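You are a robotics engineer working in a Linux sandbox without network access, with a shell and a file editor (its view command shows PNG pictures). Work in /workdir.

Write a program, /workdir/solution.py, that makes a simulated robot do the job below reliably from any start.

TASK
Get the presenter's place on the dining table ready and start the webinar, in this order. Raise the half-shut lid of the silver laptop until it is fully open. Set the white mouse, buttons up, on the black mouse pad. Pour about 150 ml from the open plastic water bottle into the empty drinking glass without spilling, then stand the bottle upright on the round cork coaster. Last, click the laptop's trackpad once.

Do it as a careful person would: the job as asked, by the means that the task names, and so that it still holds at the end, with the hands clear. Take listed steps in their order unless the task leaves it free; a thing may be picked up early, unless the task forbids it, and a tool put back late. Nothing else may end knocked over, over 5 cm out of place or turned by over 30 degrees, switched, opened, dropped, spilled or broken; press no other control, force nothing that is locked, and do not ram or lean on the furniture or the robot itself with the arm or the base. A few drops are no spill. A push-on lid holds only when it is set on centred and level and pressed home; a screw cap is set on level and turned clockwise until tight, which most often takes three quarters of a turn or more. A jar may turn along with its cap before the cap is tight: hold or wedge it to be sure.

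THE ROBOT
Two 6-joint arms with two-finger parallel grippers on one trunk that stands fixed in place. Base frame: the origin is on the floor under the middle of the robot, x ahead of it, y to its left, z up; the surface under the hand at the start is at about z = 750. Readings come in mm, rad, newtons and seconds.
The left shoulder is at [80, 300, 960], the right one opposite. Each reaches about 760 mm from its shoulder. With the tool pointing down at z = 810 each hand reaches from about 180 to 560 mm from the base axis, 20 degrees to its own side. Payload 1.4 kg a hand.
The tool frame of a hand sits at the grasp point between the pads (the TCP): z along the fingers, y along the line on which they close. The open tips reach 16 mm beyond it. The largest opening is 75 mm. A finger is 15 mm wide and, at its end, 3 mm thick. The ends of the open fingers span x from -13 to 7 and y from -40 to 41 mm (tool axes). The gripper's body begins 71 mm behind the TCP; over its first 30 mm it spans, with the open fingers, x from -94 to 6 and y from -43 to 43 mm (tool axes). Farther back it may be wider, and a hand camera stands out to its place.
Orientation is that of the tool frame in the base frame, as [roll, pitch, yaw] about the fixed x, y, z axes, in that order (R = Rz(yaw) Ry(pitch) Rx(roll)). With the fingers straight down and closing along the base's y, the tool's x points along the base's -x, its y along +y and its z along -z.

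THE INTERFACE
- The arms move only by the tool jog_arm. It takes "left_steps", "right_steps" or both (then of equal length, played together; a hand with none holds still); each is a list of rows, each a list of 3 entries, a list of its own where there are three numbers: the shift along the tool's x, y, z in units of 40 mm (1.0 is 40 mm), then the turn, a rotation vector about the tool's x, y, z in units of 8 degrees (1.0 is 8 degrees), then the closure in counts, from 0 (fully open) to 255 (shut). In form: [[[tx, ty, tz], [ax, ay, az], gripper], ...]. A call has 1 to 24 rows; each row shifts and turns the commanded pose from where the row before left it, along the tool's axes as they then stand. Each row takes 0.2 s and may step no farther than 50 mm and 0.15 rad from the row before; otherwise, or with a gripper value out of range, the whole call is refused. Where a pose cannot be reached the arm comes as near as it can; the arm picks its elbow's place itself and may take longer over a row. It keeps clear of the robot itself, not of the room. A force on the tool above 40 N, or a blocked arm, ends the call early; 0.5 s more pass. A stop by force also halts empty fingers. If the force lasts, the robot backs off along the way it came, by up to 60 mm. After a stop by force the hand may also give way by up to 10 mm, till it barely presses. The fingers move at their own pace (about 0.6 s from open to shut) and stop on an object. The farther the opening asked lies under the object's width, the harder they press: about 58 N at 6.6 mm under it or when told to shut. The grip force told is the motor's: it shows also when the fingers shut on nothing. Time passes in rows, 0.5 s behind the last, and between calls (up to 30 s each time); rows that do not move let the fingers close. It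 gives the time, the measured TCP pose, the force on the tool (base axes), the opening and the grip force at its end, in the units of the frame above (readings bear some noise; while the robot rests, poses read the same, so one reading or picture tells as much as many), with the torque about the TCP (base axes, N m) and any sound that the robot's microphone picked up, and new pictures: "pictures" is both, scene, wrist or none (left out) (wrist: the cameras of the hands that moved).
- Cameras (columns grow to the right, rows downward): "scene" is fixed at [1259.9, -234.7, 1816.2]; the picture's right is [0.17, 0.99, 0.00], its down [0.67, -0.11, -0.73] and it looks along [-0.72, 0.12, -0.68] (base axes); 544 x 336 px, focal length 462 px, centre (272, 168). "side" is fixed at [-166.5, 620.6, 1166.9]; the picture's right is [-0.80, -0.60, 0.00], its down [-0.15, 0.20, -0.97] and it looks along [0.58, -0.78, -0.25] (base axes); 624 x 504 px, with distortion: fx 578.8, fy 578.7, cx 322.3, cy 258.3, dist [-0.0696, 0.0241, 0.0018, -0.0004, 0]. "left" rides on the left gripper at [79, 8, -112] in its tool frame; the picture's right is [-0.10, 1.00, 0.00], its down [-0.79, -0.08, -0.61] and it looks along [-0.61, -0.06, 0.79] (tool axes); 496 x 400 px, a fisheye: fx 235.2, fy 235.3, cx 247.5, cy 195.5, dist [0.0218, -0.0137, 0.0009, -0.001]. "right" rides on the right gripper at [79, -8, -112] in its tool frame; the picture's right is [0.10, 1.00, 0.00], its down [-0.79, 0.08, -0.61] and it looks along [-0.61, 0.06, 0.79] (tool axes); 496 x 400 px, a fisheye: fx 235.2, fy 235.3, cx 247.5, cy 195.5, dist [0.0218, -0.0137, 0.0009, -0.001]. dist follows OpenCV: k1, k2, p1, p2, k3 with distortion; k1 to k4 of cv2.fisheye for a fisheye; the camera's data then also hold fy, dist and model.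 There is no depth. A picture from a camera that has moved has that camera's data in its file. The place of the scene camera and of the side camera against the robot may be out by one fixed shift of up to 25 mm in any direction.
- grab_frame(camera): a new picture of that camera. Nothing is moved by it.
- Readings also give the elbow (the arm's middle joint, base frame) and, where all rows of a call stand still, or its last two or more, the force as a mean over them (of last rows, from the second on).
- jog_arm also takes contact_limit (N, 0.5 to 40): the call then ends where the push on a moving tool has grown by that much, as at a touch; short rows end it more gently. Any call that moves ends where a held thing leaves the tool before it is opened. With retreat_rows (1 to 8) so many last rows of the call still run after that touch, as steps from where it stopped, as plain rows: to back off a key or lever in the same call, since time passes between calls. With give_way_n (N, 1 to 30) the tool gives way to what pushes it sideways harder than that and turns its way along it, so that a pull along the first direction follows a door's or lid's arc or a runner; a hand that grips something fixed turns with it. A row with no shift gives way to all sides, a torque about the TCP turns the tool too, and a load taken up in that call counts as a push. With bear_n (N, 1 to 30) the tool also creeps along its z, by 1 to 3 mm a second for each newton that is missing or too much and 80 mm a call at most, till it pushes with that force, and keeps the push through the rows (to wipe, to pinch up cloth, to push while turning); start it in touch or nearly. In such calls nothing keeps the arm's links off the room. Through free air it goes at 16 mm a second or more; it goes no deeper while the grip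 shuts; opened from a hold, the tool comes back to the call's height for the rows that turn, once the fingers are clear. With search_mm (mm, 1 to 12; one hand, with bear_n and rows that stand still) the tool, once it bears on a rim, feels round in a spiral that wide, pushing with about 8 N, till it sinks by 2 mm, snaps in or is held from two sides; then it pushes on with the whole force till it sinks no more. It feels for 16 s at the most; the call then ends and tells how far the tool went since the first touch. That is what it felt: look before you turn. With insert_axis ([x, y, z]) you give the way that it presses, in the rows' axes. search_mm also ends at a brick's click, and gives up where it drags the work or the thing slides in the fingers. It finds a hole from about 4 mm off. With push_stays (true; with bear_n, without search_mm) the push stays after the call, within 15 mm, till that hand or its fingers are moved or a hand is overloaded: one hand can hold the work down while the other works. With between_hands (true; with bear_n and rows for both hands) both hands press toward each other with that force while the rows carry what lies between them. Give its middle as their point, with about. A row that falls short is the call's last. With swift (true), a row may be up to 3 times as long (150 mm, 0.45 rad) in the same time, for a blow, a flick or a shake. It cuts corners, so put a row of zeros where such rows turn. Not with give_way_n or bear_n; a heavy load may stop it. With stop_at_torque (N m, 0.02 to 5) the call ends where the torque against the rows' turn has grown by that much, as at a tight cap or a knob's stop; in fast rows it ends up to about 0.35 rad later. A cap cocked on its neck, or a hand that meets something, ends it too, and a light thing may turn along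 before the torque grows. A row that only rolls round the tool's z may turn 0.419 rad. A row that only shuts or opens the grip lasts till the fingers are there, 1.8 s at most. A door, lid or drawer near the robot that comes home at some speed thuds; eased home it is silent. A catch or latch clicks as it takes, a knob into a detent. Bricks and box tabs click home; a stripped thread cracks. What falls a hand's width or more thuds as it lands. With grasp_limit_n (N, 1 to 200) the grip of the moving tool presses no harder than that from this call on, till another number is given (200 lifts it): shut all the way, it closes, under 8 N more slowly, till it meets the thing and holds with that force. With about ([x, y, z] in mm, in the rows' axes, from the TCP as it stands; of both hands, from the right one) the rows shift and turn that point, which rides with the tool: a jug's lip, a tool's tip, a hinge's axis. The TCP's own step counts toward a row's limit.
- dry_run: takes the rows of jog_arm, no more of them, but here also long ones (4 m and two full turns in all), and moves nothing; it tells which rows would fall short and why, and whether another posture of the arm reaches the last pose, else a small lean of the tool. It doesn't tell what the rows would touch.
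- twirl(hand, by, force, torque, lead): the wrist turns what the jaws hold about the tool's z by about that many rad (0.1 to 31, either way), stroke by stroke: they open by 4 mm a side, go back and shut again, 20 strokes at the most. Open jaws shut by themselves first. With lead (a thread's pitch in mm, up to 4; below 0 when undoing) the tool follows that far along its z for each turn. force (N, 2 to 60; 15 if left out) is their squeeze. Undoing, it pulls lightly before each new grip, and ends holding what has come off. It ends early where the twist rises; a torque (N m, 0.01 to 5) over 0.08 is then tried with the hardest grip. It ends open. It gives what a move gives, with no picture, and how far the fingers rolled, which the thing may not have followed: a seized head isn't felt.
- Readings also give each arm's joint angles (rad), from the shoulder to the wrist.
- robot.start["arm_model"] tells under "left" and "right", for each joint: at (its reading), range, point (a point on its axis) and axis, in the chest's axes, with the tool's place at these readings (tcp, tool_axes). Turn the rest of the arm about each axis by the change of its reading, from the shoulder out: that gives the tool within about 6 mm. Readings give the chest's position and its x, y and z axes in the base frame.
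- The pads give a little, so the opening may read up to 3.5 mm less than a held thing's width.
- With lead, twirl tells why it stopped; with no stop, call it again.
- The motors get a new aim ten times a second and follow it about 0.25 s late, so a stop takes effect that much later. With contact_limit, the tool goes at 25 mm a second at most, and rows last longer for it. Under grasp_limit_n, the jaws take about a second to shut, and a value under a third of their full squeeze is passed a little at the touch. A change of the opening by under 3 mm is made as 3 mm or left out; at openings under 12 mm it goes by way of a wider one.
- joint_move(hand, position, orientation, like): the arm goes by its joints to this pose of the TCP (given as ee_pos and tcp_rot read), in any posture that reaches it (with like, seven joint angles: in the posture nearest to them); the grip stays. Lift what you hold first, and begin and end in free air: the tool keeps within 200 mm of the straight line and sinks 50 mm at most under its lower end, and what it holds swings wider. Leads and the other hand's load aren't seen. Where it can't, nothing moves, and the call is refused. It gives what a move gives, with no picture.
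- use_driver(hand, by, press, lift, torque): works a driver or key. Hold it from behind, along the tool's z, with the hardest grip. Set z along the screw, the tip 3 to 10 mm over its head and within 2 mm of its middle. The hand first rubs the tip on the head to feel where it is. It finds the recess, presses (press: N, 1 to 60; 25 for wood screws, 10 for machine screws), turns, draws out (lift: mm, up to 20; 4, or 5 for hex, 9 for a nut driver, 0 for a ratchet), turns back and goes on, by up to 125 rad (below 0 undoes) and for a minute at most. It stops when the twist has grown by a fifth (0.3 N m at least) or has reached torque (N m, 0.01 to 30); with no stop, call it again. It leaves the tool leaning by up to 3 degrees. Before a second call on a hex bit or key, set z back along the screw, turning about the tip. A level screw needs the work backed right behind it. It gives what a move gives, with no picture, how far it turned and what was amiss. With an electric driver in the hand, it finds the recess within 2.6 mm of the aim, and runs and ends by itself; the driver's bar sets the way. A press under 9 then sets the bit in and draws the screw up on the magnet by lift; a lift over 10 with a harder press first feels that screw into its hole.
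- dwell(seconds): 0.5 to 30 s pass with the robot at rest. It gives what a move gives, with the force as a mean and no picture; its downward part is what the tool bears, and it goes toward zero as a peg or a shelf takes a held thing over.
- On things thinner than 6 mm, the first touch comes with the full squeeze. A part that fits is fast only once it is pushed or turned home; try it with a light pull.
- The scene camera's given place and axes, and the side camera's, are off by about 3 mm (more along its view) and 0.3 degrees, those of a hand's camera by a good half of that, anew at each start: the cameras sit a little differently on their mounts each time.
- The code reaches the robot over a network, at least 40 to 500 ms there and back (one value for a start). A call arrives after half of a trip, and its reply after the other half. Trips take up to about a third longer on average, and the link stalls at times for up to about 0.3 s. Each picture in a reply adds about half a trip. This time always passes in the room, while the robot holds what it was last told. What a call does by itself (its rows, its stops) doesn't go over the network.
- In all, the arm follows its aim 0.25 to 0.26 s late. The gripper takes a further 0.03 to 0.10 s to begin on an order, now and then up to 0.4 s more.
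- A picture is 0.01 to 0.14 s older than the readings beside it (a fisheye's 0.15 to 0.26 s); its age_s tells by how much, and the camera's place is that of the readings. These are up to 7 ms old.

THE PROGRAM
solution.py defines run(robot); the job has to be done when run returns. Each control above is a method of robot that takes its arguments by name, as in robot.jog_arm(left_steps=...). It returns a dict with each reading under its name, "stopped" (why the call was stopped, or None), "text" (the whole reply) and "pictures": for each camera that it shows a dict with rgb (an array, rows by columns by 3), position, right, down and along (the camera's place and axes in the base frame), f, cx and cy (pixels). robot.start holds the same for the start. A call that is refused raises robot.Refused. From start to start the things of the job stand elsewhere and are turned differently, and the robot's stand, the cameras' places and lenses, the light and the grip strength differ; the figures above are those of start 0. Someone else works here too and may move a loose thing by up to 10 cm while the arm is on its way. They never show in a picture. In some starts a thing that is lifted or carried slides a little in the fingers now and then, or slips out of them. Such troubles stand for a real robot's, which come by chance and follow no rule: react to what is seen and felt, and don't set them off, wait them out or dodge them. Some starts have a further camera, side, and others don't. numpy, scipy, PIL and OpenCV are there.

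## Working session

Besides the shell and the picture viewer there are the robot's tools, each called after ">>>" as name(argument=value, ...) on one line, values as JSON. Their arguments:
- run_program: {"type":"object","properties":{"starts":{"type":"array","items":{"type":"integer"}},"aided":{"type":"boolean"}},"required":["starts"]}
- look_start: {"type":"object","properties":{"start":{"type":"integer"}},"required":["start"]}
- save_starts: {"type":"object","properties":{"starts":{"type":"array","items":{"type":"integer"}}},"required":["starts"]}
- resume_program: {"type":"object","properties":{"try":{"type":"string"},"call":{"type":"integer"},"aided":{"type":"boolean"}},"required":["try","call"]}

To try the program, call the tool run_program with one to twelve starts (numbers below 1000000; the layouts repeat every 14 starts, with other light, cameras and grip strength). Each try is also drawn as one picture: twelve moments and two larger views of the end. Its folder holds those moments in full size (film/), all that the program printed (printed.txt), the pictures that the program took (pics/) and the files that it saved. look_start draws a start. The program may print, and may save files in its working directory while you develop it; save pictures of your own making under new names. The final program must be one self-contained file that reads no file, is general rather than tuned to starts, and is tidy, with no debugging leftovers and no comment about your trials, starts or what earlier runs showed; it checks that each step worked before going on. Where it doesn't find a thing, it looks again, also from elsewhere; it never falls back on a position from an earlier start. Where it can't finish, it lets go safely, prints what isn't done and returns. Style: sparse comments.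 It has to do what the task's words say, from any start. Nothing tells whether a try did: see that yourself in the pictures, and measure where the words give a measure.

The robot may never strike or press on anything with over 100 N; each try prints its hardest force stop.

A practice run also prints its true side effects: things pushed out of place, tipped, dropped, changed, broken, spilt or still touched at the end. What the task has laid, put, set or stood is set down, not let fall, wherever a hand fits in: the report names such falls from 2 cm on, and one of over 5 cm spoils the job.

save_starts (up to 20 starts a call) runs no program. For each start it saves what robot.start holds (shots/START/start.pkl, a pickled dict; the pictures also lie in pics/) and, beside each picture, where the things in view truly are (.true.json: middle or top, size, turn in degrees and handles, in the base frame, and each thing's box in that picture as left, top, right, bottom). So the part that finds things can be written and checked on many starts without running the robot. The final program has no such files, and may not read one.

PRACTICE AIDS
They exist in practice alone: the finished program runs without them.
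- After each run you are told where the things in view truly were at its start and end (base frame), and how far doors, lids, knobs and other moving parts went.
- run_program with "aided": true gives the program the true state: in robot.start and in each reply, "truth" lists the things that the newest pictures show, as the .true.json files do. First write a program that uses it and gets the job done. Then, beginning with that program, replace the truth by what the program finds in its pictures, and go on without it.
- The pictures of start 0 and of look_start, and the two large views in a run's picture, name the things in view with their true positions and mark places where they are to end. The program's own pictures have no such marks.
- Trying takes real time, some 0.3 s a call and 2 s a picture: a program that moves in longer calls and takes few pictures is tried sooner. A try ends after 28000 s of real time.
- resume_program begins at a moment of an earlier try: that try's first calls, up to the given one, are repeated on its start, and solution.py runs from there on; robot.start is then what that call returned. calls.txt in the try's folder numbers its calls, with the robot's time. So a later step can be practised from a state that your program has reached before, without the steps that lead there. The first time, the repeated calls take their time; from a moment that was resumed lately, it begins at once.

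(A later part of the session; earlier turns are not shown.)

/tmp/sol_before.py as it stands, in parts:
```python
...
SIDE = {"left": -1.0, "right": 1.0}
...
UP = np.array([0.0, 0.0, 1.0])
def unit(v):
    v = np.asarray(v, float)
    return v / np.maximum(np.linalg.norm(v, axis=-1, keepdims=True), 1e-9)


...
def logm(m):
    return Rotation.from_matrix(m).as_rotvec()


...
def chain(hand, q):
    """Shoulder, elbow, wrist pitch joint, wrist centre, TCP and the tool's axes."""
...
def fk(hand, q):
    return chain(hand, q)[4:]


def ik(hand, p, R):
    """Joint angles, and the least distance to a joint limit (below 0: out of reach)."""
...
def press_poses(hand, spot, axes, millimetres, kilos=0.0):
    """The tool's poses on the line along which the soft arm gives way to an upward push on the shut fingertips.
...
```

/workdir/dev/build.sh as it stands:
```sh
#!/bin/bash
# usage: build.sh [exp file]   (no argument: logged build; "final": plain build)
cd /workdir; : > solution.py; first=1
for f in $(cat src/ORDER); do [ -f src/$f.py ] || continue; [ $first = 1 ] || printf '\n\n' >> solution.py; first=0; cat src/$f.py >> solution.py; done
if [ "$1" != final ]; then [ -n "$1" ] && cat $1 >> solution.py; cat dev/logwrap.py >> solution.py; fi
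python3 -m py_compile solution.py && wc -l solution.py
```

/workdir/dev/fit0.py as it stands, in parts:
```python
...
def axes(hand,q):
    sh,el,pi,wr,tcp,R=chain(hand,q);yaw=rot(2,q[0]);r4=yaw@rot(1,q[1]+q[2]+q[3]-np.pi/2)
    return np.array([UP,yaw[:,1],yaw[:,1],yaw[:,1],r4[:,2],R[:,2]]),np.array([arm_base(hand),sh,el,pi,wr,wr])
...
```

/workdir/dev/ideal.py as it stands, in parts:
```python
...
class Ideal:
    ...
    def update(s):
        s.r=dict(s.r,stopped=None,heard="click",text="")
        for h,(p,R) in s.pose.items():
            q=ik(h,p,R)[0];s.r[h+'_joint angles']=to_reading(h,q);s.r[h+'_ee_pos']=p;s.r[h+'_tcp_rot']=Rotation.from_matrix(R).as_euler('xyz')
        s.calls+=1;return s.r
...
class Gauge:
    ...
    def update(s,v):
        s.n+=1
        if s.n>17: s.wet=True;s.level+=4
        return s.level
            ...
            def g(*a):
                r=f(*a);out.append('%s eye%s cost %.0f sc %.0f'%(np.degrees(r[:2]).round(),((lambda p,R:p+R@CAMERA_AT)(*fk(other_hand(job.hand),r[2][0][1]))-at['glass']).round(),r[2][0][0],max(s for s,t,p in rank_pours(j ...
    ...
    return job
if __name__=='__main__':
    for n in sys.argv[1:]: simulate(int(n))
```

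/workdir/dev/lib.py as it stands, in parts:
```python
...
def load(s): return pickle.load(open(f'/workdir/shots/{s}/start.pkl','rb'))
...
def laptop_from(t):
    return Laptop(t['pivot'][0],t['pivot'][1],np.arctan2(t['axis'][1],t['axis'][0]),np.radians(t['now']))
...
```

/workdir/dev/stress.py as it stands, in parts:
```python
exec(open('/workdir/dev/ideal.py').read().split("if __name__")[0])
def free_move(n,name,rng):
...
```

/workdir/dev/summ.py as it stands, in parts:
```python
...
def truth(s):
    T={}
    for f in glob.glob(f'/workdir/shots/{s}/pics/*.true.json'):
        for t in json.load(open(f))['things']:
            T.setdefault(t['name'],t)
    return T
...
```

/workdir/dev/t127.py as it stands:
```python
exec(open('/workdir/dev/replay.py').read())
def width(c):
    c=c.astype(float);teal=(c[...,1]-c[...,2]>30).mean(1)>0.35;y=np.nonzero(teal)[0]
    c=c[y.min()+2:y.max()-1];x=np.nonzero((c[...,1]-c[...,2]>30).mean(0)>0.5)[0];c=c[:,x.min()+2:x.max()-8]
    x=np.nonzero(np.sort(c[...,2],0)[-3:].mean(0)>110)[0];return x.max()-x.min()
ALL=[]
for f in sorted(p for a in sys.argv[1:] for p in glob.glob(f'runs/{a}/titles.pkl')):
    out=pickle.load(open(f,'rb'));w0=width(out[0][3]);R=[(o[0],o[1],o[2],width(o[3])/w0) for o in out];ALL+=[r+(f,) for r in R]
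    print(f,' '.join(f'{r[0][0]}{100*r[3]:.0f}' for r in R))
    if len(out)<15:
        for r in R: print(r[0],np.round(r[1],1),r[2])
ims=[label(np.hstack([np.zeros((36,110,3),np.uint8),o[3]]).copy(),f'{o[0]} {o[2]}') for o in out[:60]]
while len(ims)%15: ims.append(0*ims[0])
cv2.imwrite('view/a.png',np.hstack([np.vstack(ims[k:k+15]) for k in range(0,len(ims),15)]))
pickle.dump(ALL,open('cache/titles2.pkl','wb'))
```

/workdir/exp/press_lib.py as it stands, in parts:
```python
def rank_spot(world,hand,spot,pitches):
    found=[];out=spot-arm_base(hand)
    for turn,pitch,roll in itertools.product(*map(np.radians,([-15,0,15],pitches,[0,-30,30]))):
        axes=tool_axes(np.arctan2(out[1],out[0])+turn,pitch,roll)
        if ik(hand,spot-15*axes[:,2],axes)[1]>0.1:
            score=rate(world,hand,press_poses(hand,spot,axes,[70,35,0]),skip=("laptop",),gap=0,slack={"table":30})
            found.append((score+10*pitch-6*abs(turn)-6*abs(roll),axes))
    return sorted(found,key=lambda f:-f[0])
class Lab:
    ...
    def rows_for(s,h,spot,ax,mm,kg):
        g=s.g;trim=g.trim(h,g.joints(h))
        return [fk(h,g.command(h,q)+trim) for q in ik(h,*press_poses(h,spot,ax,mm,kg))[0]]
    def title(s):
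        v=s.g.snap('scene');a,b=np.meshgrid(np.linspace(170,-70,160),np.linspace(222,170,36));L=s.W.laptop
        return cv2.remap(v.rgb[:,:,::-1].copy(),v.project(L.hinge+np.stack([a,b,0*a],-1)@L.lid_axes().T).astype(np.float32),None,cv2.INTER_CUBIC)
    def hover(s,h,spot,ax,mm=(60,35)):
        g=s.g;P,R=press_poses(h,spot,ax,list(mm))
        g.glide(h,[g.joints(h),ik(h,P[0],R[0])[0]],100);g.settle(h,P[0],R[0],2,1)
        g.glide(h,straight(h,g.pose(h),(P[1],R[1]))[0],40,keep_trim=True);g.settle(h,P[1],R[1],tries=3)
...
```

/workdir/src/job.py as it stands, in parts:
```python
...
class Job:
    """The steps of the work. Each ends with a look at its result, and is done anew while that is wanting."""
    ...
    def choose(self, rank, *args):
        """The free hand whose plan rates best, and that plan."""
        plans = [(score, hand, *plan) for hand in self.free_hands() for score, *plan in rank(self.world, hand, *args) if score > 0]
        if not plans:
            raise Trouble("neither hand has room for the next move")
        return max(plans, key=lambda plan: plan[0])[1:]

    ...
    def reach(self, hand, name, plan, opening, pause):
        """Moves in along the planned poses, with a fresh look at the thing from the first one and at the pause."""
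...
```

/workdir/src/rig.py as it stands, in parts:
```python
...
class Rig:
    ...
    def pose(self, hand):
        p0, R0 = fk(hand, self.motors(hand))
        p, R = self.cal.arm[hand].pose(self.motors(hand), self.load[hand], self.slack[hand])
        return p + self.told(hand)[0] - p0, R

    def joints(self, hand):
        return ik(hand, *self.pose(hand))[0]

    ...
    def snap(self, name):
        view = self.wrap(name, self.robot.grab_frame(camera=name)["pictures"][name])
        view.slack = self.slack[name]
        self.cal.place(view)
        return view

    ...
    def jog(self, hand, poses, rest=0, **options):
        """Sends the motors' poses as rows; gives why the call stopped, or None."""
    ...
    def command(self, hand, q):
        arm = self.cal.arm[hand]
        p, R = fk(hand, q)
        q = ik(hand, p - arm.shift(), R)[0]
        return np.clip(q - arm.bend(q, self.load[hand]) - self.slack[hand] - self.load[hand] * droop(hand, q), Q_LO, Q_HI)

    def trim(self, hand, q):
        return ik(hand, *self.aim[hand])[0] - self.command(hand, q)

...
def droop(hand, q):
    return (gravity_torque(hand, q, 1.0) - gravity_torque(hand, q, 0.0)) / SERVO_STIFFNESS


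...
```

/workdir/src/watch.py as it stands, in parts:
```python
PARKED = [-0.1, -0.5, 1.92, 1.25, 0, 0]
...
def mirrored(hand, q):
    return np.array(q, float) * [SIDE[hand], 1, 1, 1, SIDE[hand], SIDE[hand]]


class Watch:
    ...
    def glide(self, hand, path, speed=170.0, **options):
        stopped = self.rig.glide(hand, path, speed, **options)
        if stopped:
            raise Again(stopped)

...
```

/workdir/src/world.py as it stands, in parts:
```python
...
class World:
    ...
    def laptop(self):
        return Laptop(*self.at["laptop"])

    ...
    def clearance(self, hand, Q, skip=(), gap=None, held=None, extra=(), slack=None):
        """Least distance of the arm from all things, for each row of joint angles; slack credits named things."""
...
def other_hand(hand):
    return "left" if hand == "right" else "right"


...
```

>>> run_program(starts=[121,110,114,111,112,115], aided=true)

```text
start 121: the program ran to its end; ended at 1083 s after 629 calls; force stops 2, the hardest at 40 N; side effects: clicker was pushed out of place; clicker back was pressed out of turn; picture: runs/035_start121/film.png
truly, at the start (base frame, mm): laptop lid middle [696.0, 111.0, 847.0], turned to 44.8 degrees (shut 0.0, open 105.0); computer mouse middle [427.0, -6.0, 764.0], turned -104.0 degrees; mouse pad middle [424.0, 202.0, 762.0], turned 0.0 degrees; water bottle middle [599.0, -141.0, 856.0], turned -99.0 degrees; drinking glass middle [402.0, -96.0, 805.0], turned 88.0 degrees; cork coaster middle [550.0, -287.0, 753.0], turned 76.0 degrees; trackpad middle [751.0, 209.0, 765.0], slid to -0.0 (shut 0.0, open 1.0); right arrow key middle [606.0, 215.0, 764.0], slid to -0.0 (shut 0.0, open 2.0); down arrow key middle [623.0, 205.0, 764.0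], slid to -0.0 (shut 0.0, open 2.0); lid middle [650.0, -400.0, 756.0], turned 0.0 degrees; right mouse button middle [448.0, -27.0, 767.0], slid to -0.0 (shut 0.0, open 1.0); left mouse button middle [456.0, 3.0, 767.0], slid to -0.0 (shut 0.0, open 1.0); laptop middle [717.0, 149.0, 758.0], turned 151.0 degrees; slide clicker middle [650.0, -550.0, 759.0], turned 0.0 degrees; clicker back button middle [656.0, -550.0, 768.0], slid to -0.0 (shut 0.0, open 2.0); space key middle [732.0, 144.0, 764.0], slid to -0.0 (shut 0.0, open 2.0)
truly, at the end (base frame, mm): laptop lid middle [636.0, 5.0, 867.0], turned to 110.2 degrees (shut 0.0, open 105.0); computer mouse middle [427.0, -6.0, 764.0], turned -104.0 degrees; mouse pad middle [424.0, 202.0, 762.0], turned 0.0 degrees; water bottle middle [599.0, -141.0, 856.0], turned -99.0 degrees; drinking glass middle [402.0, -96.0, 805.0], turned 88.0 degrees; cork coaster middle [550.0, -287.0, 753.0], turned 76.0 degrees; trackpad middle [751.0, 207.0, 766.0], slid to -0.0 (shut 0.0, open 1.0); clicker back button middle [709.0, -574.0, 768.0], slid to -0.0 (shut 0.0, open 2.0); slide clicker middle [703.0, -574.0, 759.0], turned -3.0 degrees; clicker next button middle [733.0, -575.0, 768.0], slid to -0.0 (shut 0.0, open 2.0); space key middle [731.0, 142.0, 765.0], slid to -0.0 (shut 0.0, open 2.0); laptop middle [716.0, 146.0, 759.0], turned 150.0 degrees; B key middle [717.0, 128.0, 766.0], slid to -0.0 (shut 0.0, open 2.0); N key middle [700.0, 137.0, 765.0], slid to -0.0 (shut 0.0, open 2.0); V key middle [734.0, 118.0, 766.0], slid to -0.0 (shut 0.0, open 2.0); menu key middle [672.0, 175.0, 765.0], slid to -0.0 (shut 0.0, open 2.0)
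truly, parts that move: laptop lid turns from 0 (shut) to 105 (open) degrees: 44.8 at the start, 44.8 to 110.2 on the way, 110.2 at the end; trackpad slides from 0 (shut) to 1 (open) mm: -0 at the start, -0 to 1 on the way, -0 at the end; right arrow key slides from 0 (shut) to 2 (open) mm: -0 at the start, -0 to -0 on the way, -0 at the end; down arrow key slides from 0 (shut) to 2 (open) mm: -0 at the start, -0 to -0 on the way, -0 at the end; right mouse button slides from 0 (shut) to 1 (open) mm: -0 at the start, -0 to -0 on the way, -0 at the end; left mouse button slides from 0 (shut) to 1 (open) mm: -0 at the start, -0 to -0 on the way, -0 at the end; clicker back button slides from 0 (shut) to 2 (open) mm: -0 at the start, -0 to 0.1 on the way, -0 at the end; space key slides from 0 (shut) to 2 (open) mm: -0 at the start, -0 to -0 on the way, -0 at the end
(np.float64(36.19621774833136), array([ 0., 24., 75.]), np.float64(10.49875608685204))

start 110: the program ran to its end; ended at 1228 s after 648 calls; force stops 1, the hardest at 40 N; side effects: clicker was pushed out of place; clicker back was pressed out of turn; picture: runs/035_start110/film.png
truly, at the start (base frame, mm): laptop lid middle [646.0, 111.0, 847.0], turned to 44.8 degrees (shut 0.0, open 105.0); computer mouse middle [351.0, -46.0, 764.0], turned -114.0 degrees; mouse pad middle [374.0, 202.0, 762.0], turned 0.0 degrees; water bottle middle [543.0, -122.0, 856.0], turned 72.0 degrees; drinking glass middle [319.0, -156.0, 805.0], turned -31.0 degrees; cork coaster middle [561.0, -316.0, 753.0], turned 85.0 degrees; trackpad middle [701.0, 209.0, 765.0], slid to -0.0 (shut 0.0, open 1.0); right arrow key middle [556.0, 215.0, 764.0], slid to -0.0 (shut 0.0, open 2.0);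 backslash key middle [528.0, 165.0, 764.0], slid to -0.0 (shut 0.0, open 2.0); enter key middle [543.0, 178.0, 764.0], slid to -0.0 (shut 0.0, open 2.0); right shift key middle [557.0, 192.0, 764.0], slid to -0.0 (shut 0.0, open 2.0); delete key middle [523.0, 145.0, 764.0], slid to -0.0 (shut 0.0, open 2.0); down arrow key middle [573.0, 205.0, 764.0], slid to -0.0 (shut 0.0, open 2.0); power key middle [510.0, 133.0, 764.0], slid to -0.0 (shut 0.0, open 2.0); right bracket key middle [545.0, 155.0, 764.0], slid to -0.0 (shut 0.0, open 2.0); quote key middle [566.0, 165.0, 764.0], slid to -0.0 (shut 0.0, open 2.0)
truly, at the end (base frame, mm): laptop lid middle [585.0, 5.0, 867.0], turned to 110.7 degrees (shut 0.0, open 105.0); mouse pad middle [374.0, 202.0, 762.0], turned 0.0 degrees; water bottle middle [543.0, -122.0, 856.0], turned 72.0 degrees; drinking glass middle [319.0, -156.0, 805.0], turned -31.0 degrees; cork coaster middle [561.0, -316.0, 753.0], turned 85.0 degrees; trackpad middle [700.0, 207.0, 766.0], slid to -0.0 (shut 0.0, open 1.0); clicker back button middle [663.0, -578.0, 768.0], slid to -0.0 (shut 0.0, open 2.0); slide clicker middle [657.0, -578.0, 759.0], turned -4.0 degrees; clicker next button middle [687.0, -580.0, 768.0], slid to -0.0 (shut 0.0, open 2.0); space key middle [680.0, 142.0, 765.0], slid to -0.0 (shut 0.0, open 2.0); laptop middle [666.0, 147.0, 759.0], turned 150.0 degrees; microphone mute button middle [730.0, -612.0, 767.0], slid to -0.0 (shut 0.0, open 2.0); V key middle [683.0, 119.0, 766.0], slid to -0.0 (shut 0.0, open 2.0); B key middle [667.0, 128.0, 766.0], slid to -0.0 (shut 0.0, open 2.0); C key middle [700.0, 109.0, 766.0], slid to -0.0 (shut 0.0, open 2.0); N key middle [650.0, 137.0, 765.0], slid to -0.0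 (shut 0.0, open 2.0)
truly, parts that move: laptop lid turns from 0 (shut) to 105 (open) degrees: 44.8 at the start, 44.8 to 110.7 on the way, 110.7 at the end; trackpad slides from 0 (shut) to 1 (open) mm: -0 at the start, -0 to 1 on the way, -0 at the end; right arrow key slides from 0 (shut) to 2 (open) mm: -0 at the start, -0 to -0 on the way, -0 at the end; backslash key slides from 0 (shut) to 2 (open) mm: -0 at the start, -0 to -0 on the way, -0 at the end; enter key slides from 0 (shut) to 2 (open) mm: -0 at the start, -0 to -0 on the way, -0 at the end; right shift key slides from 0 (shut) to 2 (open) mm: -0 at the start, -0 to -0 on the way, -0 at the end; delete key slides from 0 (shut) to 2 (open) mm: -0 at the start, -0 to -0 on the way, -0 at the end; down arrow key slides from 0 (shut) to 2 (open) mm: -0 at the start, -0 to -0 on the way, -0 at the end
(np.float64(36.19621774833135), array([  0.,  24., -75.]), np.float64(10.498756086851813))

start 114: the program ran to its end; ended at 1084 s after 827 calls; force stops 20, the hardest at 40 N; side effects: clicker was pushed out of place; clicker back was pressed out of turn; key quote was pressed out of turn; picture: runs/035_start114/film.png
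truly, at the start (base frame, mm): laptop lid middle [546.0, 161.0, 847.0], turned to 44.8 degrees (shut 0.0, open 105.0); computer mouse middle [240.0, 8.0, 764.0], turned 126.0 degrees; mouse pad middle [274.0, 252.0, 762.0], turned 0.0 degrees; water bottle middle [451.0, -99.0, 856.0], turned 70.0 degrees; drinking glass middle [242.0, -152.0, 805.0], turned -115.0 degrees; cork coaster middle [348.0, -339.0, 753.0], turned 43.0 degrees; trackpad middle [601.0, 259.0, 765.0], slid to -0.0 (shut 0.0, open 1.0); lid middle [500.0, -350.0, 756.0], turned 0.0 degrees; backslash key middle [428.0, 215.0, 764.0], slid to -0.0 (shut 0.0, open 2.0); right arrow key middle [456.0, 265.0, 764.0], slid to -0.0 (shut 0.0, open 2.0); enter key middle [443.0, 228.0, 764.0], slid to -0.0 (shut 0.0, open 2.0); right shift key middle [457.0, 242.0, 764.0], slid to -0.0 (shut 0.0, open 2.0); down arrow key middle [473.0, 255.0, 764.0], slid to -0.0 (shut 0.0, open 2.0); quote key middle [466.0, 215.0, 764.0], slid to -0.0 (shut 0.0, open 2.0); up arrow key middle [489.0, 246.0, 764.0], slid to -0.0 (shut 0.0, open 2.0); slash key middle [484.0, 227.0, 764.0], slid to -0.0 (shut 0.0, open 2.0)
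truly, at the end (base frame, mm): laptop lid middle [489.0, 72.0, 868.0], turned to 109.5 degrees (shut 0.0, open 105.0); computer mouse middle [240.0, 8.0, 764.0], turned 126.0 degrees; mouse pad middle [274.0, 252.0, 762.0], turned 0.0 degrees; water bottle middle [451.0, -99.0, 856.0], turned 70.0 degrees; drinking glass middle [242.0, -152.0, 805.0], turned -115.0 degrees; cork coaster middle [348.0, -339.0, 753.0], turned 43.0 degrees; trackpad middle [611.0, 267.0, 766.0], slid to -0.0 (shut 0.0, open 1.0); clicker next button middle [433.0, -461.0, 768.0], slid to -0.0 (shut 0.0, open 2.0); clicker back button middle [409.0, -462.0, 768.0], slid to -0.0 (shut 0.0, open 2.0); slide clicker middle [403.0, -462.0, 759.0], turned 2.0 degrees; space key middle [588.0, 203.0, 765.0], slid to -0.0 (shut 0.0, open 2.0); laptop middle [575.0, 208.0, 759.0], turned 148.0 degrees; N key middle [558.0, 200.0, 765.0], slid to -0.0 (shut 0.0, open 2.0); B key middle [574.0, 190.0, 765.0], slid to -0.0 (shut 0.0, open 2.0); menu key middle [531.0, 239.0, 765.0], slid to -0.0 (shut 0.0, open 2.0); M key middle [542.0, 210.0, 765.0], slid to -0.0 (shut 0.0, open 2.0)
truly, parts that move: laptop lid turns from 0 (shut) to 105 (open) degrees: 44.8 at the start, 44.8 to 109.5 on the way, 109.5 at the end; trackpad slides from 0 (shut) to 1 (open) mm: -0 at the start, -0 to 1 on the way, -0 at the end; backslash key slides from 0 (shut) to 2 (open) mm: -0 at the start, -0 to -0 on the way, -0 at the end; right arrow key slides from 0 (shut) to 2 (open) mm: -0 at the start, -0 to -0 on the way, -0 at the end; enter key slides from 0 (shut) to 2 (open) mm: -0 at the start, -0 to -0 on the way, -0 at the end; right shift key slides from 0 (shut) to 2 (open) mm: -0 at the start, -0 to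 -0 on the way, -0 at the end; down arrow key slides from 0 (shut) to 2 (open) mm: -0 at the start, -0 to -0 on the way, -0 at the end; quote key slides from 0 (shut) to 2 (open) mm: -0 at the start, -0 to -0 on the way, -0 at the end
(np.float64(35.94353535498164), array([ 0., 24., 75.]), np.float64(10.498756086851927))

start 111: the program ran to its end; ended at 1077 s after 636 calls; force stops 4, the hardest at 40 N; side effects: clicker was pushed out of place; clicker back was pressed out of turn; picture: runs/035_start111/film.png
truly, at the start (base frame, mm): laptop lid middle [646.0, 161.0, 847.0], turned to 44.8 degrees (shut 0.0, open 105.0); computer mouse middle [347.0, 22.0, 764.0], turned -86.0 degrees; mouse pad middle [374.0, 252.0, 762.0], turned 0.0 degrees; water bottle middle [556.0, -56.0, 856.0], turned -10.0 degrees; drinking glass middle [355.0, -73.0, 805.0], turned 137.0 degrees; cork coaster middle [334.0, -254.0, 753.0], turned -7.0 degrees; trackpad middle [701.0, 259.0, 765.0], slid to -0.0 (shut 0.0, open 1.0); backslash key middle [528.0, 215.0, 764.0], slid to -0.0 (shut 0.0, open 2.0); right arrow key middle [556.0, 265.0, 764.0], slid to -0.0 (shut 0.0, open 2.0); enter key middle [543.0, 228.0, 764.0], slid to -0.0 (shut 0.0, open 2.0); right shift key middle [557.0, 242.0, 764.0], slid to -0.0 (shut 0.0, open 2.0); right bracket key middle [545.0, 205.0, 764.0], slid to -0.0 (shut 0.0, open 2.0); down arrow key middle [573.0, 255.0, 764.0], slid to -0.0 (shut 0.0, open 2.0); quote key middle [566.0, 215.0, 764.0], slid to -0.0 (shut 0.0, open 2.0); up arrow key middle [589.0, 246.0, 764.0], slid to -0.0 (shut 0.0, open 2.0); slash key middle [584.0, 227.0, 764.0], slid to -0.0 (shut 0.0, open 2.0)
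truly, at the end (base frame, mm): laptop lid middle [585.0, 55.0, 867.0], turned to 110.8 degrees (shut 0.0, open 105.0); computer mouse middle [347.0, 22.0, 764.0], turned -86.0 degrees; mouse pad middle [374.0, 252.0, 762.0], turned 0.0 degrees; water bottle middle [556.0, -56.0, 856.0], turned -10.0 degrees; drinking glass middle [355.0, -73.0, 805.0], turned 137.0 degrees; cork coaster middle [334.0, -254.0, 753.0], turned -7.0 degrees; trackpad middle [700.0, 257.0, 766.0], slid to -0.0 (shut 0.0, open 1.0); clicker back button middle [661.0, -516.0, 768.0], slid to -0.0 (shut 0.0, open 2.0); slide clicker middle [655.0, -516.0, 759.0], turned -4.0 degrees; clicker next button middle [685.0, -518.0, 768.0], slid to -0.0 (shut 0.0, open 2.0); space key middle [680.0, 192.0, 766.0], slid to -0.0 (shut 0.0, open 2.0); laptop middle [666.0, 196.0, 759.0], turned 150.0 degrees; B key middle [667.0, 178.0, 766.0], slid to -0.0 (shut 0.0, open 2.0); N key middle [650.0, 187.0, 765.0], slid to -0.0 (shut 0.0, open 2.0); V key middle [683.0, 168.0, 766.0], slid to -0.0 (shut 0.0, open 2.0); microphone mute button middle [727.0, -560.0, 767.0], slid to -0.0 (shut 0.0, open 2.0)
truly, parts that move: laptop lid turns from 0 (shut) to 105 (open) degrees: 44.8 at the start, 44.8 to 110.8 on the way, 110.8 at the end; trackpad slides from 0 (shut) to 1 (open) mm: -0 at the start, -0 to 1 on the way, -0 at the end; backslash key slides from 0 (shut) to 2 (open) mm: -0 at the start, -0 to -0 on the way, -0 at the end; right arrow key slides from 0 (shut) to 2 (open) mm: -0 at the start, -0 to -0 on the way, -0 at the end; enter key slides from 0 (shut) to 2 (open) mm: -0 at the start, -0 to -0 on the way, -0 at the end; right shift key slides from 0 (shut) to 2 (open) mm: -0 at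 the start, -0 to -0 on the way, -0 at the end; right bracket key slides from 0 (shut) to 2 (open) mm: -0 at the start, -0 to -0 on the way, -0 at the end; down arrow key slides from 0 (shut) to 2 (open) mm: -0 at the start, -0 to -0 on the way, -0 at the end
(np.float64(36.19621774833135), array([  0.,  24., -75.]), np.float64(10.498756086851927))

start 112: the program ran to its end; ended at 1088 s after 615 calls; force stops 0; side effects: clicker was pushed out of place; clicker back was pressed out of turn; picture: runs/035_start112/film.png
truly, at the start (base frame, mm): laptop lid middle [596.0, 61.0, 847.0], turned to 44.8 degrees (shut 0.0, open 105.0); computer mouse middle [275.0, -55.0, 764.0], turned -47.0 degrees; mouse pad middle [324.0, 152.0, 762.0], turned 0.0 degrees; water bottle middle [566.0, -298.0, 856.0], turned -83.0 degrees; drinking glass middle [282.0, -175.0, 805.0], turned 102.0 degrees; cork coaster middle [371.0, -409.0, 753.0], turned -109.0 degrees; trackpad middle [651.0, 159.0, 765.0], slid to -0.0 (shut 0.0, open 1.0); right arrow key middle [506.0, 165.0, 764.0], slid to -0.0 (shut 0.0, open 2.0); down arrow key middle [523.0, 155.0, 764.0], slid to -0.0 (shut 0.0, open 2.0); right shift key middle [507.0, 142.0, 764.0], slid to -0.0 (shut 0.0, open 2.0); enter key middle [493.0, 128.0, 764.0], slid to -0.0 (shut 0.0, open 2.0); backslash key middle [478.0, 115.0, 764.0], slid to -0.0 (shut 0.0, open 2.0); up arrow key middle [539.0, 146.0, 764.0], slid to -0.0 (shut 0.0, open 2.0); lid middle [550.0, -450.0, 756.0], turned 0.0 degrees; right bracket key middle [495.0, 105.0, 764.0], slid to -0.0 (shut 0.0, open 2.0); delete key middle [473.0, 95.0, 764.0], slid to -0.0 (shut 0.0, open 2.0)
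truly, at the end (base frame, mm): laptop lid middle [536.0, -44.0, 867.0], turned to 110.2 degrees (shut 0.0, open 105.0); computer mouse middle [275.0, -55.0, 764.0], turned -47.0 degrees; mouse pad middle [324.0, 152.0, 762.0], turned 0.0 degrees; water bottle middle [566.0, -298.0, 856.0], turned -83.0 degrees; drinking glass middle [282.0, -175.0, 805.0], turned 102.0 degrees; cork coaster middle [371.0, -409.0, 753.0], turned -109.0 degrees; trackpad middle [651.0, 157.0, 766.0], slid to -0.0 (shut 0.0, open 1.0); clicker back button middle [609.0, -632.0, 768.0], slid to -0.0 (shut 0.0, open 2.0); clicker next button middle [633.0, -632.0, 768.0], slid to -0.0 (shut 0.0, open 2.0); slide clicker middle [603.0, -632.0, 759.0], turned 0.0 degrees; space key middle [631.0, 92.0, 765.0], slid to -0.0 (shut 0.0, open 2.0); laptop middle [617.0, 97.0, 759.0], turned 150.0 degrees; microphone mute button middle [677.0, -660.0, 767.0], slid to -0.0 (shut 0.0, open 2.0); B key middle [617.0, 78.0, 766.0], slid to -0.0 (shut 0.0, open 2.0); V key middle [634.0, 69.0, 766.0], slid to -0.0 (shut 0.0, open 2.0); N key middle [600.0, 88.0, 765.0], slid to -0.0 (shut 0.0, open 2.0)
truly, parts that move: laptop lid turns from 0 (shut) to 105 (open) degrees: 44.8 at the start, 44.8 to 110.2 on the way, 110.2 at the end; trackpad slides from 0 (shut) to 1 (open) mm: -0 at the start, -0 to 1 on the way, -0 at the end; right arrow key slides from 0 (shut) to 2 (open) mm: -0 at the start, -0 to -0 on the way, -0 at the end; down arrow key slides from 0 (shut) to 2 (open) mm: -0 at the start, -0 to -0 on the way, -0 at the end; right shift key slides from 0 (shut) to 2 (open) mm: -0 at the start, -0 to -0 on the way, -0 at the end; enter key slides from 0 (shut) to 2 (open) mm: -0 at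 the start, -0 to -0 on the way, -0 at the end; backslash key slides from 0 (shut) to 2 (open) mm: -0 at the start, -0 to -0 on the way, -0 at the end; up arrow key slides from 0 (shut) to 2 (open) mm: -0 at the start, -0 to -0 on the way, -0 at the end
(np.float64(36.19621774833134), array([ 0., 24., 75.]), np.float64(10.4987560868517))

start 115: the program ran to its end; ended at 1053 s after 656 calls; force stops 4, the hardest at 40 N; side effects: clicker was pushed out of place; clicker back was pressed out of turn; picture: runs/035_start115/film.png
truly, at the start (base frame, mm): laptop lid middle [596.0, 111.0, 846.0], turned to 44.6 degrees (shut 0.0, open 105.0); computer mouse middle [271.0, -9.0, 764.0], turned 160.0 degrees; mouse pad middle [324.0, 202.0, 762.0], turned 0.0 degrees; water bottle middle [470.0, -98.0, 856.0], turned 155.0 degrees; drinking glass middle [464.0, -214.0, 805.0], turned -171.0 degrees; cork coaster middle [412.0, -329.0, 753.0], turned 5.0 degrees; trackpad middle [651.0, 209.0, 765.0], slid to -0.0 (shut 0.0, open 1.0); right arrow key middle [506.0, 215.0, 764.0], slid to -0.0 (shut 0.0, open 2.0); right shift key middle [507.0, 192.0, 764.0], slid to -0.0 (shut 0.0, open 2.0); enter key middle [493.0, 178.0, 764.0], slid to -0.0 (shut 0.0, open 2.0); down arrow key middle [523.0, 205.0, 764.0], slid to -0.0 (shut 0.0, open 2.0); backslash key middle [478.0, 165.0, 764.0], slid to -0.0 (shut 0.0, open 2.0); delete key middle [473.0, 145.0, 764.0], slid to -0.0 (shut 0.0, open 2.0); right bracket key middle [495.0, 155.0, 764.0], slid to -0.0 (shut 0.0, open 2.0); up arrow key middle [539.0, 196.0, 764.0], slid to -0.0 (shut 0.0, open 2.0); quote key middle [516.0, 165.0, 764.0], slid to -0.0 (shut 0.0, open 2.0)
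truly, at the end (base frame, mm): laptop lid middle [535.0, 6.0, 867.0], turned to 110.5 degrees (shut 0.0, open 105.0); computer mouse middle [271.0, -9.0, 764.0], turned 160.0 degrees; mouse pad middle [324.0, 202.0, 762.0], turned 0.0 degrees; water bottle middle [470.0, -98.0, 856.0], turned 155.0 degrees; drinking glass middle [464.0, -214.0, 805.0], turned -171.0 degrees; cork coaster middle [412.0, -329.0, 753.0], turned 5.0 degrees; trackpad middle [651.0, 207.0, 766.0], slid to -0.0 (shut 0.0, open 1.0); clicker back button middle [605.0, -577.0, 768.0], slid to -0.0 (shut 0.0, open 2.0); clicker next button middle [629.0, -579.0, 768.0], slid to -0.0 (shut 0.0, open 2.0); slide clicker middle [599.0, -577.0, 759.0], turned -3.0 degrees; space key middle [630.0, 142.0, 765.0], slid to -0.0 (shut 0.0, open 2.0); laptop middle [616.0, 147.0, 759.0], turned 150.0 degrees; B key middle [617.0, 128.0, 766.0], slid to -0.0 (shut 0.0, open 2.0); V key middle [633.0, 119.0, 766.0], slid to -0.0 (shut 0.0, open 2.0); N key middle [600.0, 138.0, 765.0], slid to -0.0 (shut 0.0, open 2.0); C key middle [650.0, 109.0, 766.0], slid to -0.0 (shut 0.0, open 2.0)
truly, parts that move: laptop lid turns from 0 (shut) to 105 (open) degrees: 44.6 at the start, 44.6 to 110.5 on the way, 110.5 at the end; trackpad slides from 0 (shut) to 1 (open) mm: -0 at the start, -0 to 1 on the way, -0 at the end; right arrow key slides from 0 (shut) to 2 (open) mm: -0 at the start, -0 to -0 on the way, -0 at the end; right shift key slides from 0 (shut) to 2 (open) mm: -0 at the start, -0 to -0 on the way, -0 at the end; enter key slides from 0 (shut) to 2 (open) mm: -0 at the start, -0 to -0 on the way, -0 at the end; down arrow key slides from 0 (shut) to 2 (open) mm: -0 at the start, -0 to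 -0 on the way, -0 at the end; backslash key slides from 0 (shut) to 2 (open) mm: -0 at the start, -0 to -0 on the way, -0 at the end; delete key slides from 0 (shut) to 2 (open) mm: -0 at the start, -0 to -0 on the way, -0 at the end
(np.float64(36.19621774833135), array([  0.,  24., -75.]), np.float64(10.498756086851927))
```

```bash
cd /workdir; export OMP_NUM_THREADS=1 OPENBLAS_NUM_THREADS=1; python3 dev/t127.py '035_*'
```

```text
runs/035_start110/titles.pkl s100 a45 c41 a41 c45 a45 c45 r98 a45 c45 a42 c42 f45 g45 h45 f45 g45 h45 r45 f45 g45 h45 f45 g45 h45 r45 f45 g45 h45 f45 g45 h45 r45
runs/035_start111/titles.pkl s100 a44 c42 a41 c43 a42 c44 r103 a43 c44 a43 c42 f40 g41 h50 f43 g47 h46 r47 f48 g47 h45 f40 g40 h42 r42 f48 g48 h43 f42 g41 h46 r45
runs/035_start112/titles.pkl s100 a42 c40 a41 c41 a41 c40 r101 a40 c45 a45 c46 f46 g45 h41 f41 g40 h45 r45 f45 g46 h46 f46 g46 h46 r46 f46 g41 h46 f46 g45 h45 r45
runs/035_start114/titles.pkl s100 a41 c40 a40 c40 a39 c41 r98 a41 c41 a44 c45 f46 g46 h41 f42 g46 h39 r98 f40 g88 h96 f96 g96 h96 r96 f96 g96 h96 f96 g96 h96 r96
runs/035_start115/titles.pkl s100 a41 c41 a41 c41 a41 c41 r99 a41 c41 a41 c46 f41 g46 h42 f41 g46 h41 r100 f41 g46 h46 f46 g46 h45 r45 f46 g45 h45 f46 g46 h46 r46
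runs/035_start121/titles.pkl s100 a41 c46 a46 c42 a46 c46 r100 a46 c46 a41 c42 f42 g42 h42 f46 g41 h41 r99 f41 g46 h46 f41 g46 h46 r46 f46 g46 h46 f45 g45 h45 r45
```

```bash
cd /workdir; python3 - <<'E'
import pickle,numpy as np
A=pickle.load(open('cache/titles2.pkl','rb'))
import itertools
for f,G in itertools.groupby(A,key=lambda r:r[4]):
    G=list(G);print(f[9:17])
    for r in G[1:21]: print('  ',r[0][0],'DBL' if r[3]>.435 and r[3]<.6 else '   ',np.round(r[1]).astype(int),r[2],end=';')
    print()
E
```

```text
start110
   a DBL [14  1  4  5] 1111;   c     [10 10 11 12] 1111;   a     [13  8 12  9] 1111;   c DBL [11 11 10 13] 1111;   a DBL [11 13 15 14] 1111;   c DBL [17 12 11 10] 1111;   r     [] ;   a DBL [12 11  8  7] 1111;   c DBL [ 7 -2  0  7] 1111;   a     [10  8 14 10] 1111;   c     [12  9 11 13] 1111;   f DBL [21 12 10 10] 1111;   g DBL [12 11  8 11] 1111;   h DBL [14  9 11 13] 1111;   f DBL [11 12 12  9] 1111;   g DBL [13 12 11 13] 1111;   h DBL [14  9 18 15] 1111;   r DBL [] ;   f DBL [16 10 11  9] 1111;   g DBL [ 8 14  7 11] 1111;
start111
   a DBL [22  8  9 11] 1111;   c     [10  7 13 12] 1111;   a     [14 10 10 12] 1111;   c     [12  4  4  4] 1111;   a     [ 8  6  8 11] 1111;   c DBL [11 14  9  9] 1111;   r     [] ;   a     [6 0 2 2] 1111;   c DBL [6 4 7 9] 1111;   a     [8 5 3 6] 1111;   c     [7 8 7 8] 1111;   f     [11  5  4  5] 1111;   g     [ 7  7 10  8] 1111;   h DBL [12  9  8 10] 1111;   f     [10 11 10 11] 1111;   g DBL [12 14 11 11] 1111;   h DBL [10 15 12 10] 1111;   r DBL [] ;   f DBL [11  9  7  9] 1111;   g DBL [13 10  7 11] 1111;
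start112
   a     [18  7  7 10] 1111;   c     [13  9 12 12] 1111;   a     [14 13 11 10] 1111;   c     [14 10 14 11] 1111;   a     [16 11  8 12] 1111;   c     [15 11 13 12] 1111;   r     [] ;   a     [15 10  8 11] 1111;   c DBL [14 11 13 12] 1111;   a DBL [14 11 16 12] 1111;   c DBL [15 12 12  7] 1111;   f DBL [15  2  4  6] 1111;   g DBL [ 9  9  9 10] 1111;   h     [11 12 15 12] 1111;   f     [11 10 12  7] 1111;   g     [12 11 12 15] 1111;   h DBL [10 15 12 12] 1111;   r DBL [] ;   f DBL [13 13 12  9] 1111;   g DBL [13 11 12 13] 1111;
start114
   a     [13  9  8 12] 1111;   c     [ 6 -1  3  5] 1111;   a     [-1 -3 -1  2] 1111;   c     [0 2 0 4] 1111;   a     [3 6 8 9] 1111;   c     [14  9  9 11] 1111;   r     [] ;   a     [5 3 5 6] 1111;   c     [3 2 0 4] 1111;   a DBL [8 7 9 9] 1111;   c DBL [8 3 3 5] 1111;   f DBL [15  8  6 11] 1111;   g DBL [3 1 4 3] 1111;   h     [2 2 3 4] 1111;   f     [6 6 7 9] 1111;   g DBL [6 5 6 7] 1111;   h     [1 5 3 5] 1111;   r     [] ;   f     [7 5 8 9] 2111;   g     [4 0 0 0] 1b0b0b0b;
start115
   a     [17  8  8  8] 1111;   c     [10  9 10 11] 1111;   a     [11 10 12 12] 1111;   c     [15 13  9 11] 1111;   a     [12  9 11 14] 1111;   c     [13 12 12  8] 1111;   r     [] ;   a     [14 15 12 10] 1111;   c     [11  6 10 12] 1111;   a     [16 12 11 11] 1111;   c DBL [12 13  9 12] 1111;   f     [14  3  3  9] 1111;   g DBL [2 0 3 3] 2111;   h     [6 6 9 8] 1111;   f     [11  7 11 11] 1111;   g DBL [12 11  8 11] 1111;   h     [17 12 10 13] 1111;   r     [] ;   f     [9 3 6 2] 1111;   g DBL [9 7 9 9] 1111;
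start121
   a     [12  6  3  9] 1111;   c DBL [ 0 -1 -3 -4] 1111;   a DBL [4 7 3 5] 1211;   c     [14 10  8  9] 1111;   a DBL [14 12 12  7] 1111;   c DBL [10 12 14 11] 1111;   r     [] ;   a DBL [6 1 2 1] 1111;   c DBL [2 6 7 9] 1111;   a     [12  9  8 15] 1111;   c     [15 11  8 13] 1111;   f     [14  5  4  5] 1111;   g     [6 4 9 9] 1111;   h     [11 11 10 11] 1111;   f DBL [ 8  9 12  7] 1111;   g     [11 12 12 13] 1111;   h     [17  9 11 10] 1111;   r     [] ;   f     [17 11 12  8] 1111;   g DBL [15 13 13 12] 1111;
```

```bash
cd /workdir; export OMP_NUM_THREADS=1 OPENBLAS_NUM_THREADS=1; cat exp/press_lib.py > exp/e18.py; cat >> exp/e18.py <<'E'
def tips(gap): return np.array([[x,y,15.5] for x in(-5,7) for y in(-3-gap/2,3+gap/2)])
def pp(hand,spot,axes,t,m):
    c=tips(0)@axes.T;p=spot-c[c[:,2]<c[:,2].min()+1].mean(0)
    q=ik(hand,p,axes)[0];by=droop(hand,q);k=np.linalg.norm(fk(hand,q+by/2)[0]-fk(hand,q-by/2)[0])
    line=unit(spot-chain(hand,q)[2]);d=UP-line[2]*line;d/=d[2];t=np.array(t,float)
    return fk(hand,ik(hand,p+t[:,None]*d,np.repeat(axes[None],len(t),0))[0]-np.outer(np.array(m)/k,by))
PROF={'D':([0]*9,[45,35,28,21,15,-10,-40,-66,-72]),
      'p':([40,30,24,2,-20,-20,-20],[0,0,0,0,0,-25,-42]),
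      'q':([40,30,22,12,2,-8,-18,-20,-20],[0,0,0,0,0,0,-6,-25,-42])}
N=27
def run(robot):
    import pickle
    s=Lab(robot);h=s.h;W=s.W;g=s.g;rng=np.random.default_rng(int(abs(s.spot[0])*10));out=[('start',[],'',s.title())]
    o=other_hand(h);b=np.r_[W.laptop.hinge[:2]+[-4,-596],770];kax=rank_spot(W,o,b,range(40,86,5))[0][1]
    s.job.reach(o,"laptop",lambda:press_poses(o,b,kax,[90,60,35]),0,1)
    def reset():
        nonlocal b
        g.snap(o);t=robot.T.get('clicker back button')
        if t and np.linalg.norm(np.array(t['handles'][0])[:2]-b[:2])>3: b=np.r_[t['handles'][0][:2],770.]-[1,0,0];s.hover(o,b,kax,(45,35))
        rows=s.rows_for(o,b,kax,[5,-25,-35,-5,35],0);g.jog(o,rows*4)
        if (g.read.get('heard') or '').count('click')<5: g.jog(o,rows)
    s.hover(o,b,kax);ax=s.best;trim=g.trim(h,g.joints(h))
    print(np.degrees(Rotation.from_matrix(ax).as_euler('xyz')).round(),np.degrees(g.joints(h)).round())
    def tip():
        p,R=g.pose(h);c=p+tips(0)@R.T;return c[c[:,2].argmin()]-s.spot
    for i in range(N):
        v=list(PROF)[i%len(PROF)];t,m=PROF[v];heard='';H=[]
        for _ in range(4):
            spot=s.spot+rng.uniform(-1,1,3)*[5,5,3]
            R=[fk(h,g.command(h,q)+trim) for q in ik(h,*pp(h,spot,ax,t,m))[0]]
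            if _==0: g.glide(h,[g.joints(h),ik(h,*pp(h,spot,ax,t,m))[0][1]],60,keep_trim=True)
            z=tip()[2]
            st=g.jog(h,R[2:]);heard+=str((g.read.get('heard') or '').count('click'))+('s' if st and 'force' in st else 'b' if st else '')
            H.append((z,*(tip()-spot+s.spot)))
            g.jog(h,(R[-2:1:-1] if not st else [R[3],R[2]])+[R[0],R[1]])
            if g.read.get('heard'): heard+='+'
        out.append((v,H,heard,s.title()))
        reset();out.append(('reset',[],'',s.title()))
        del robot.log[1:]
        pickle.dump(out,open('titles.pkl','wb'))
E
dev/build.sh exp/e18.py; cat > /tmp/t.py <<'E'
exec(open('/workdir/dev/ideal.py').read().split('if __name__')[0])
exec(open('/workdir/exp/e18.py').read().split('N=27')[0])
for n in (9,12,2,13,1,0,3):
    rb=Ideal(n);job=Job(rb);T=truth(n);W=job.world
    for h in SIDE: rb.pose[h]=fk(h,mirrored(h,PARKED))
    job.rig.read=rb.update();s=laptop_from(T['laptop lid']).state;s[3]=np.radians(108);job.at['laptop']=s
    h,spot,ax=job.choose(rank_presses);q=ik(h,*press_poses(h,spot,ax,[0]))[0][0];print(n,np.degrees(q).round(),np.degrees(np.arcsin(-ax[2,2])).round(),droop(h,q))
    for v,(t,m) in PROF.items():
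        P,R=pp(h,spot,ax,t,m);Q,mg=ik(h,P,R);print('  ',v,mg.min().round(2),np.linalg.norm(np.diff(P,axis=0),axis=1).round(),np.linalg.norm(logm(np.swapaxes(R[:-1],1,2)@R[1:]),axis=1).max().round(3),(P[-1]-P[0]).round(),W.clearance(h,Q[:2],gap=0).round())
E
python3 /tmp/t.py
```

```text
1896 solution.py
9 [ -3.  73.  56.  -6.  -4. -58.] 33.0 [0.    0.082 0.051 0.183 0.026 0.031]
   D 0.5 [10.  7.  7.  6. 25. 30. 26.  6.] 0.077 [ -54.    8. -103.] [41. 33.]
   p 0.02 [13.  8. 28. 28. 25. 17.] 0.064 [-67.  18. -96.] [40. 30.]
   q 0.02 [13. 10. 13. 13. 13. 19. 21. 17.] 0.049 [-67.  18. -96.] [40. 30.]
12 [ -3.  62.  80. -19.  -4. -57.] 33.0 [0.    0.076 0.047 0.182 0.026 0.031]
   D 0.93 [10.  7.  7.  6. 25. 30. 26.  6.] 0.08 [ -58.    9. -101.] [40. 33.]
   p 0.84 [13.  8. 28. 28. 25. 17.] 0.067 [-68.  19. -95.] [40. 30.]
   q 0.84 [13. 10. 13. 13. 13. 19. 21. 17.] 0.051 [-68.  19. -95.] [40. 30.]
2 [-10.  46. 115. -38.   5.  57.] 33.0 [ 0.     0.063  0.039  0.181 -0.027 -0.031]
   D 0.78 [10.  7.  7.  6. 25. 30. 26.  6.] 0.089 [-67.   6. -95.] [41. 31.]
   p 0.77 [13.  8. 28. 28. 25. 17.] 0.074 [-74.  -2. -93.] [40. 30.]
   q 0.79 [13. 10. 13. 13. 13. 19. 21. 17.] 0.057 [-74.  -2. -93.] [40. 30.]
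13 [  1.  61.  82. -20.  -4. -57.] 33.0 [0.    0.075 0.047 0.182 0.026 0.031]
   D 0.95 [10.  7.  7.  6. 25. 30. 26.  6.] 0.081 [ -59.    4. -100.] [40. 33.]
   p 0.93 [13.  8. 28. 28. 25. 17.] 0.067 [-70.  13. -95.] [40. 30.]
   q 0.93 [13. 10. 13. 13. 13. 19. 21. 17.] 0.051 [-70.  13. -95.] [40. 30.]
1 [ 16.  47. 115. -38.  -5. -57.] 33.0 [0.    0.063 0.039 0.181 0.027 0.031]
   D 0.78 [10.  7.  7.  6. 25. 30. 26.  6.] 0.089 [-66. -12. -95.] [37. 31.]
   p 0.77 [13.  8. 28. 28. 25. 17.] 0.074 [-73.  -5. -93.] [40. 30.]
   q 0.79 [13. 10. 13. 13. 13. 19. 21. 17.] 0.057 [-73.  -5. -93.] [40. 30.]
0 [ -8.  55.  95. -27.  -4. -57.] 33.0 [0.    0.071 0.044 0.182 0.026 0.031]
   D 0.99 [10.  7.  7.  6. 25. 30. 26.  6.] 0.084 [-61.  14. -99.] [39. 32.]
   p 0.97 [13.  8. 28. 28. 25. 17.] 0.07 [-67.  25. -94.] [40. 30.]
   q 0.99 [13. 10. 13. 13. 13. 19. 21. 17.] 0.053 [-67.  25. -94.] [40. 30.]
3 [ -4.  54.  98. -29.  -4. -57.] 33.0 [0.    0.069 0.043 0.182 0.027 0.031]
   D 0.96 [10.  7.  7.  6. 25. 30. 26.  6.] 0.085 [-62.  10. -98.] [38. 32.]
   p 0.94 [13.  8. 28. 28. 25. 17.] 0.07 [-69.  19. -94.] [40. 30.]
   q 0.96 [13. 10. 13. 13. 13. 19. 21. 17.] 0.053 [-69.  19. -94.] [40. 30.]
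```

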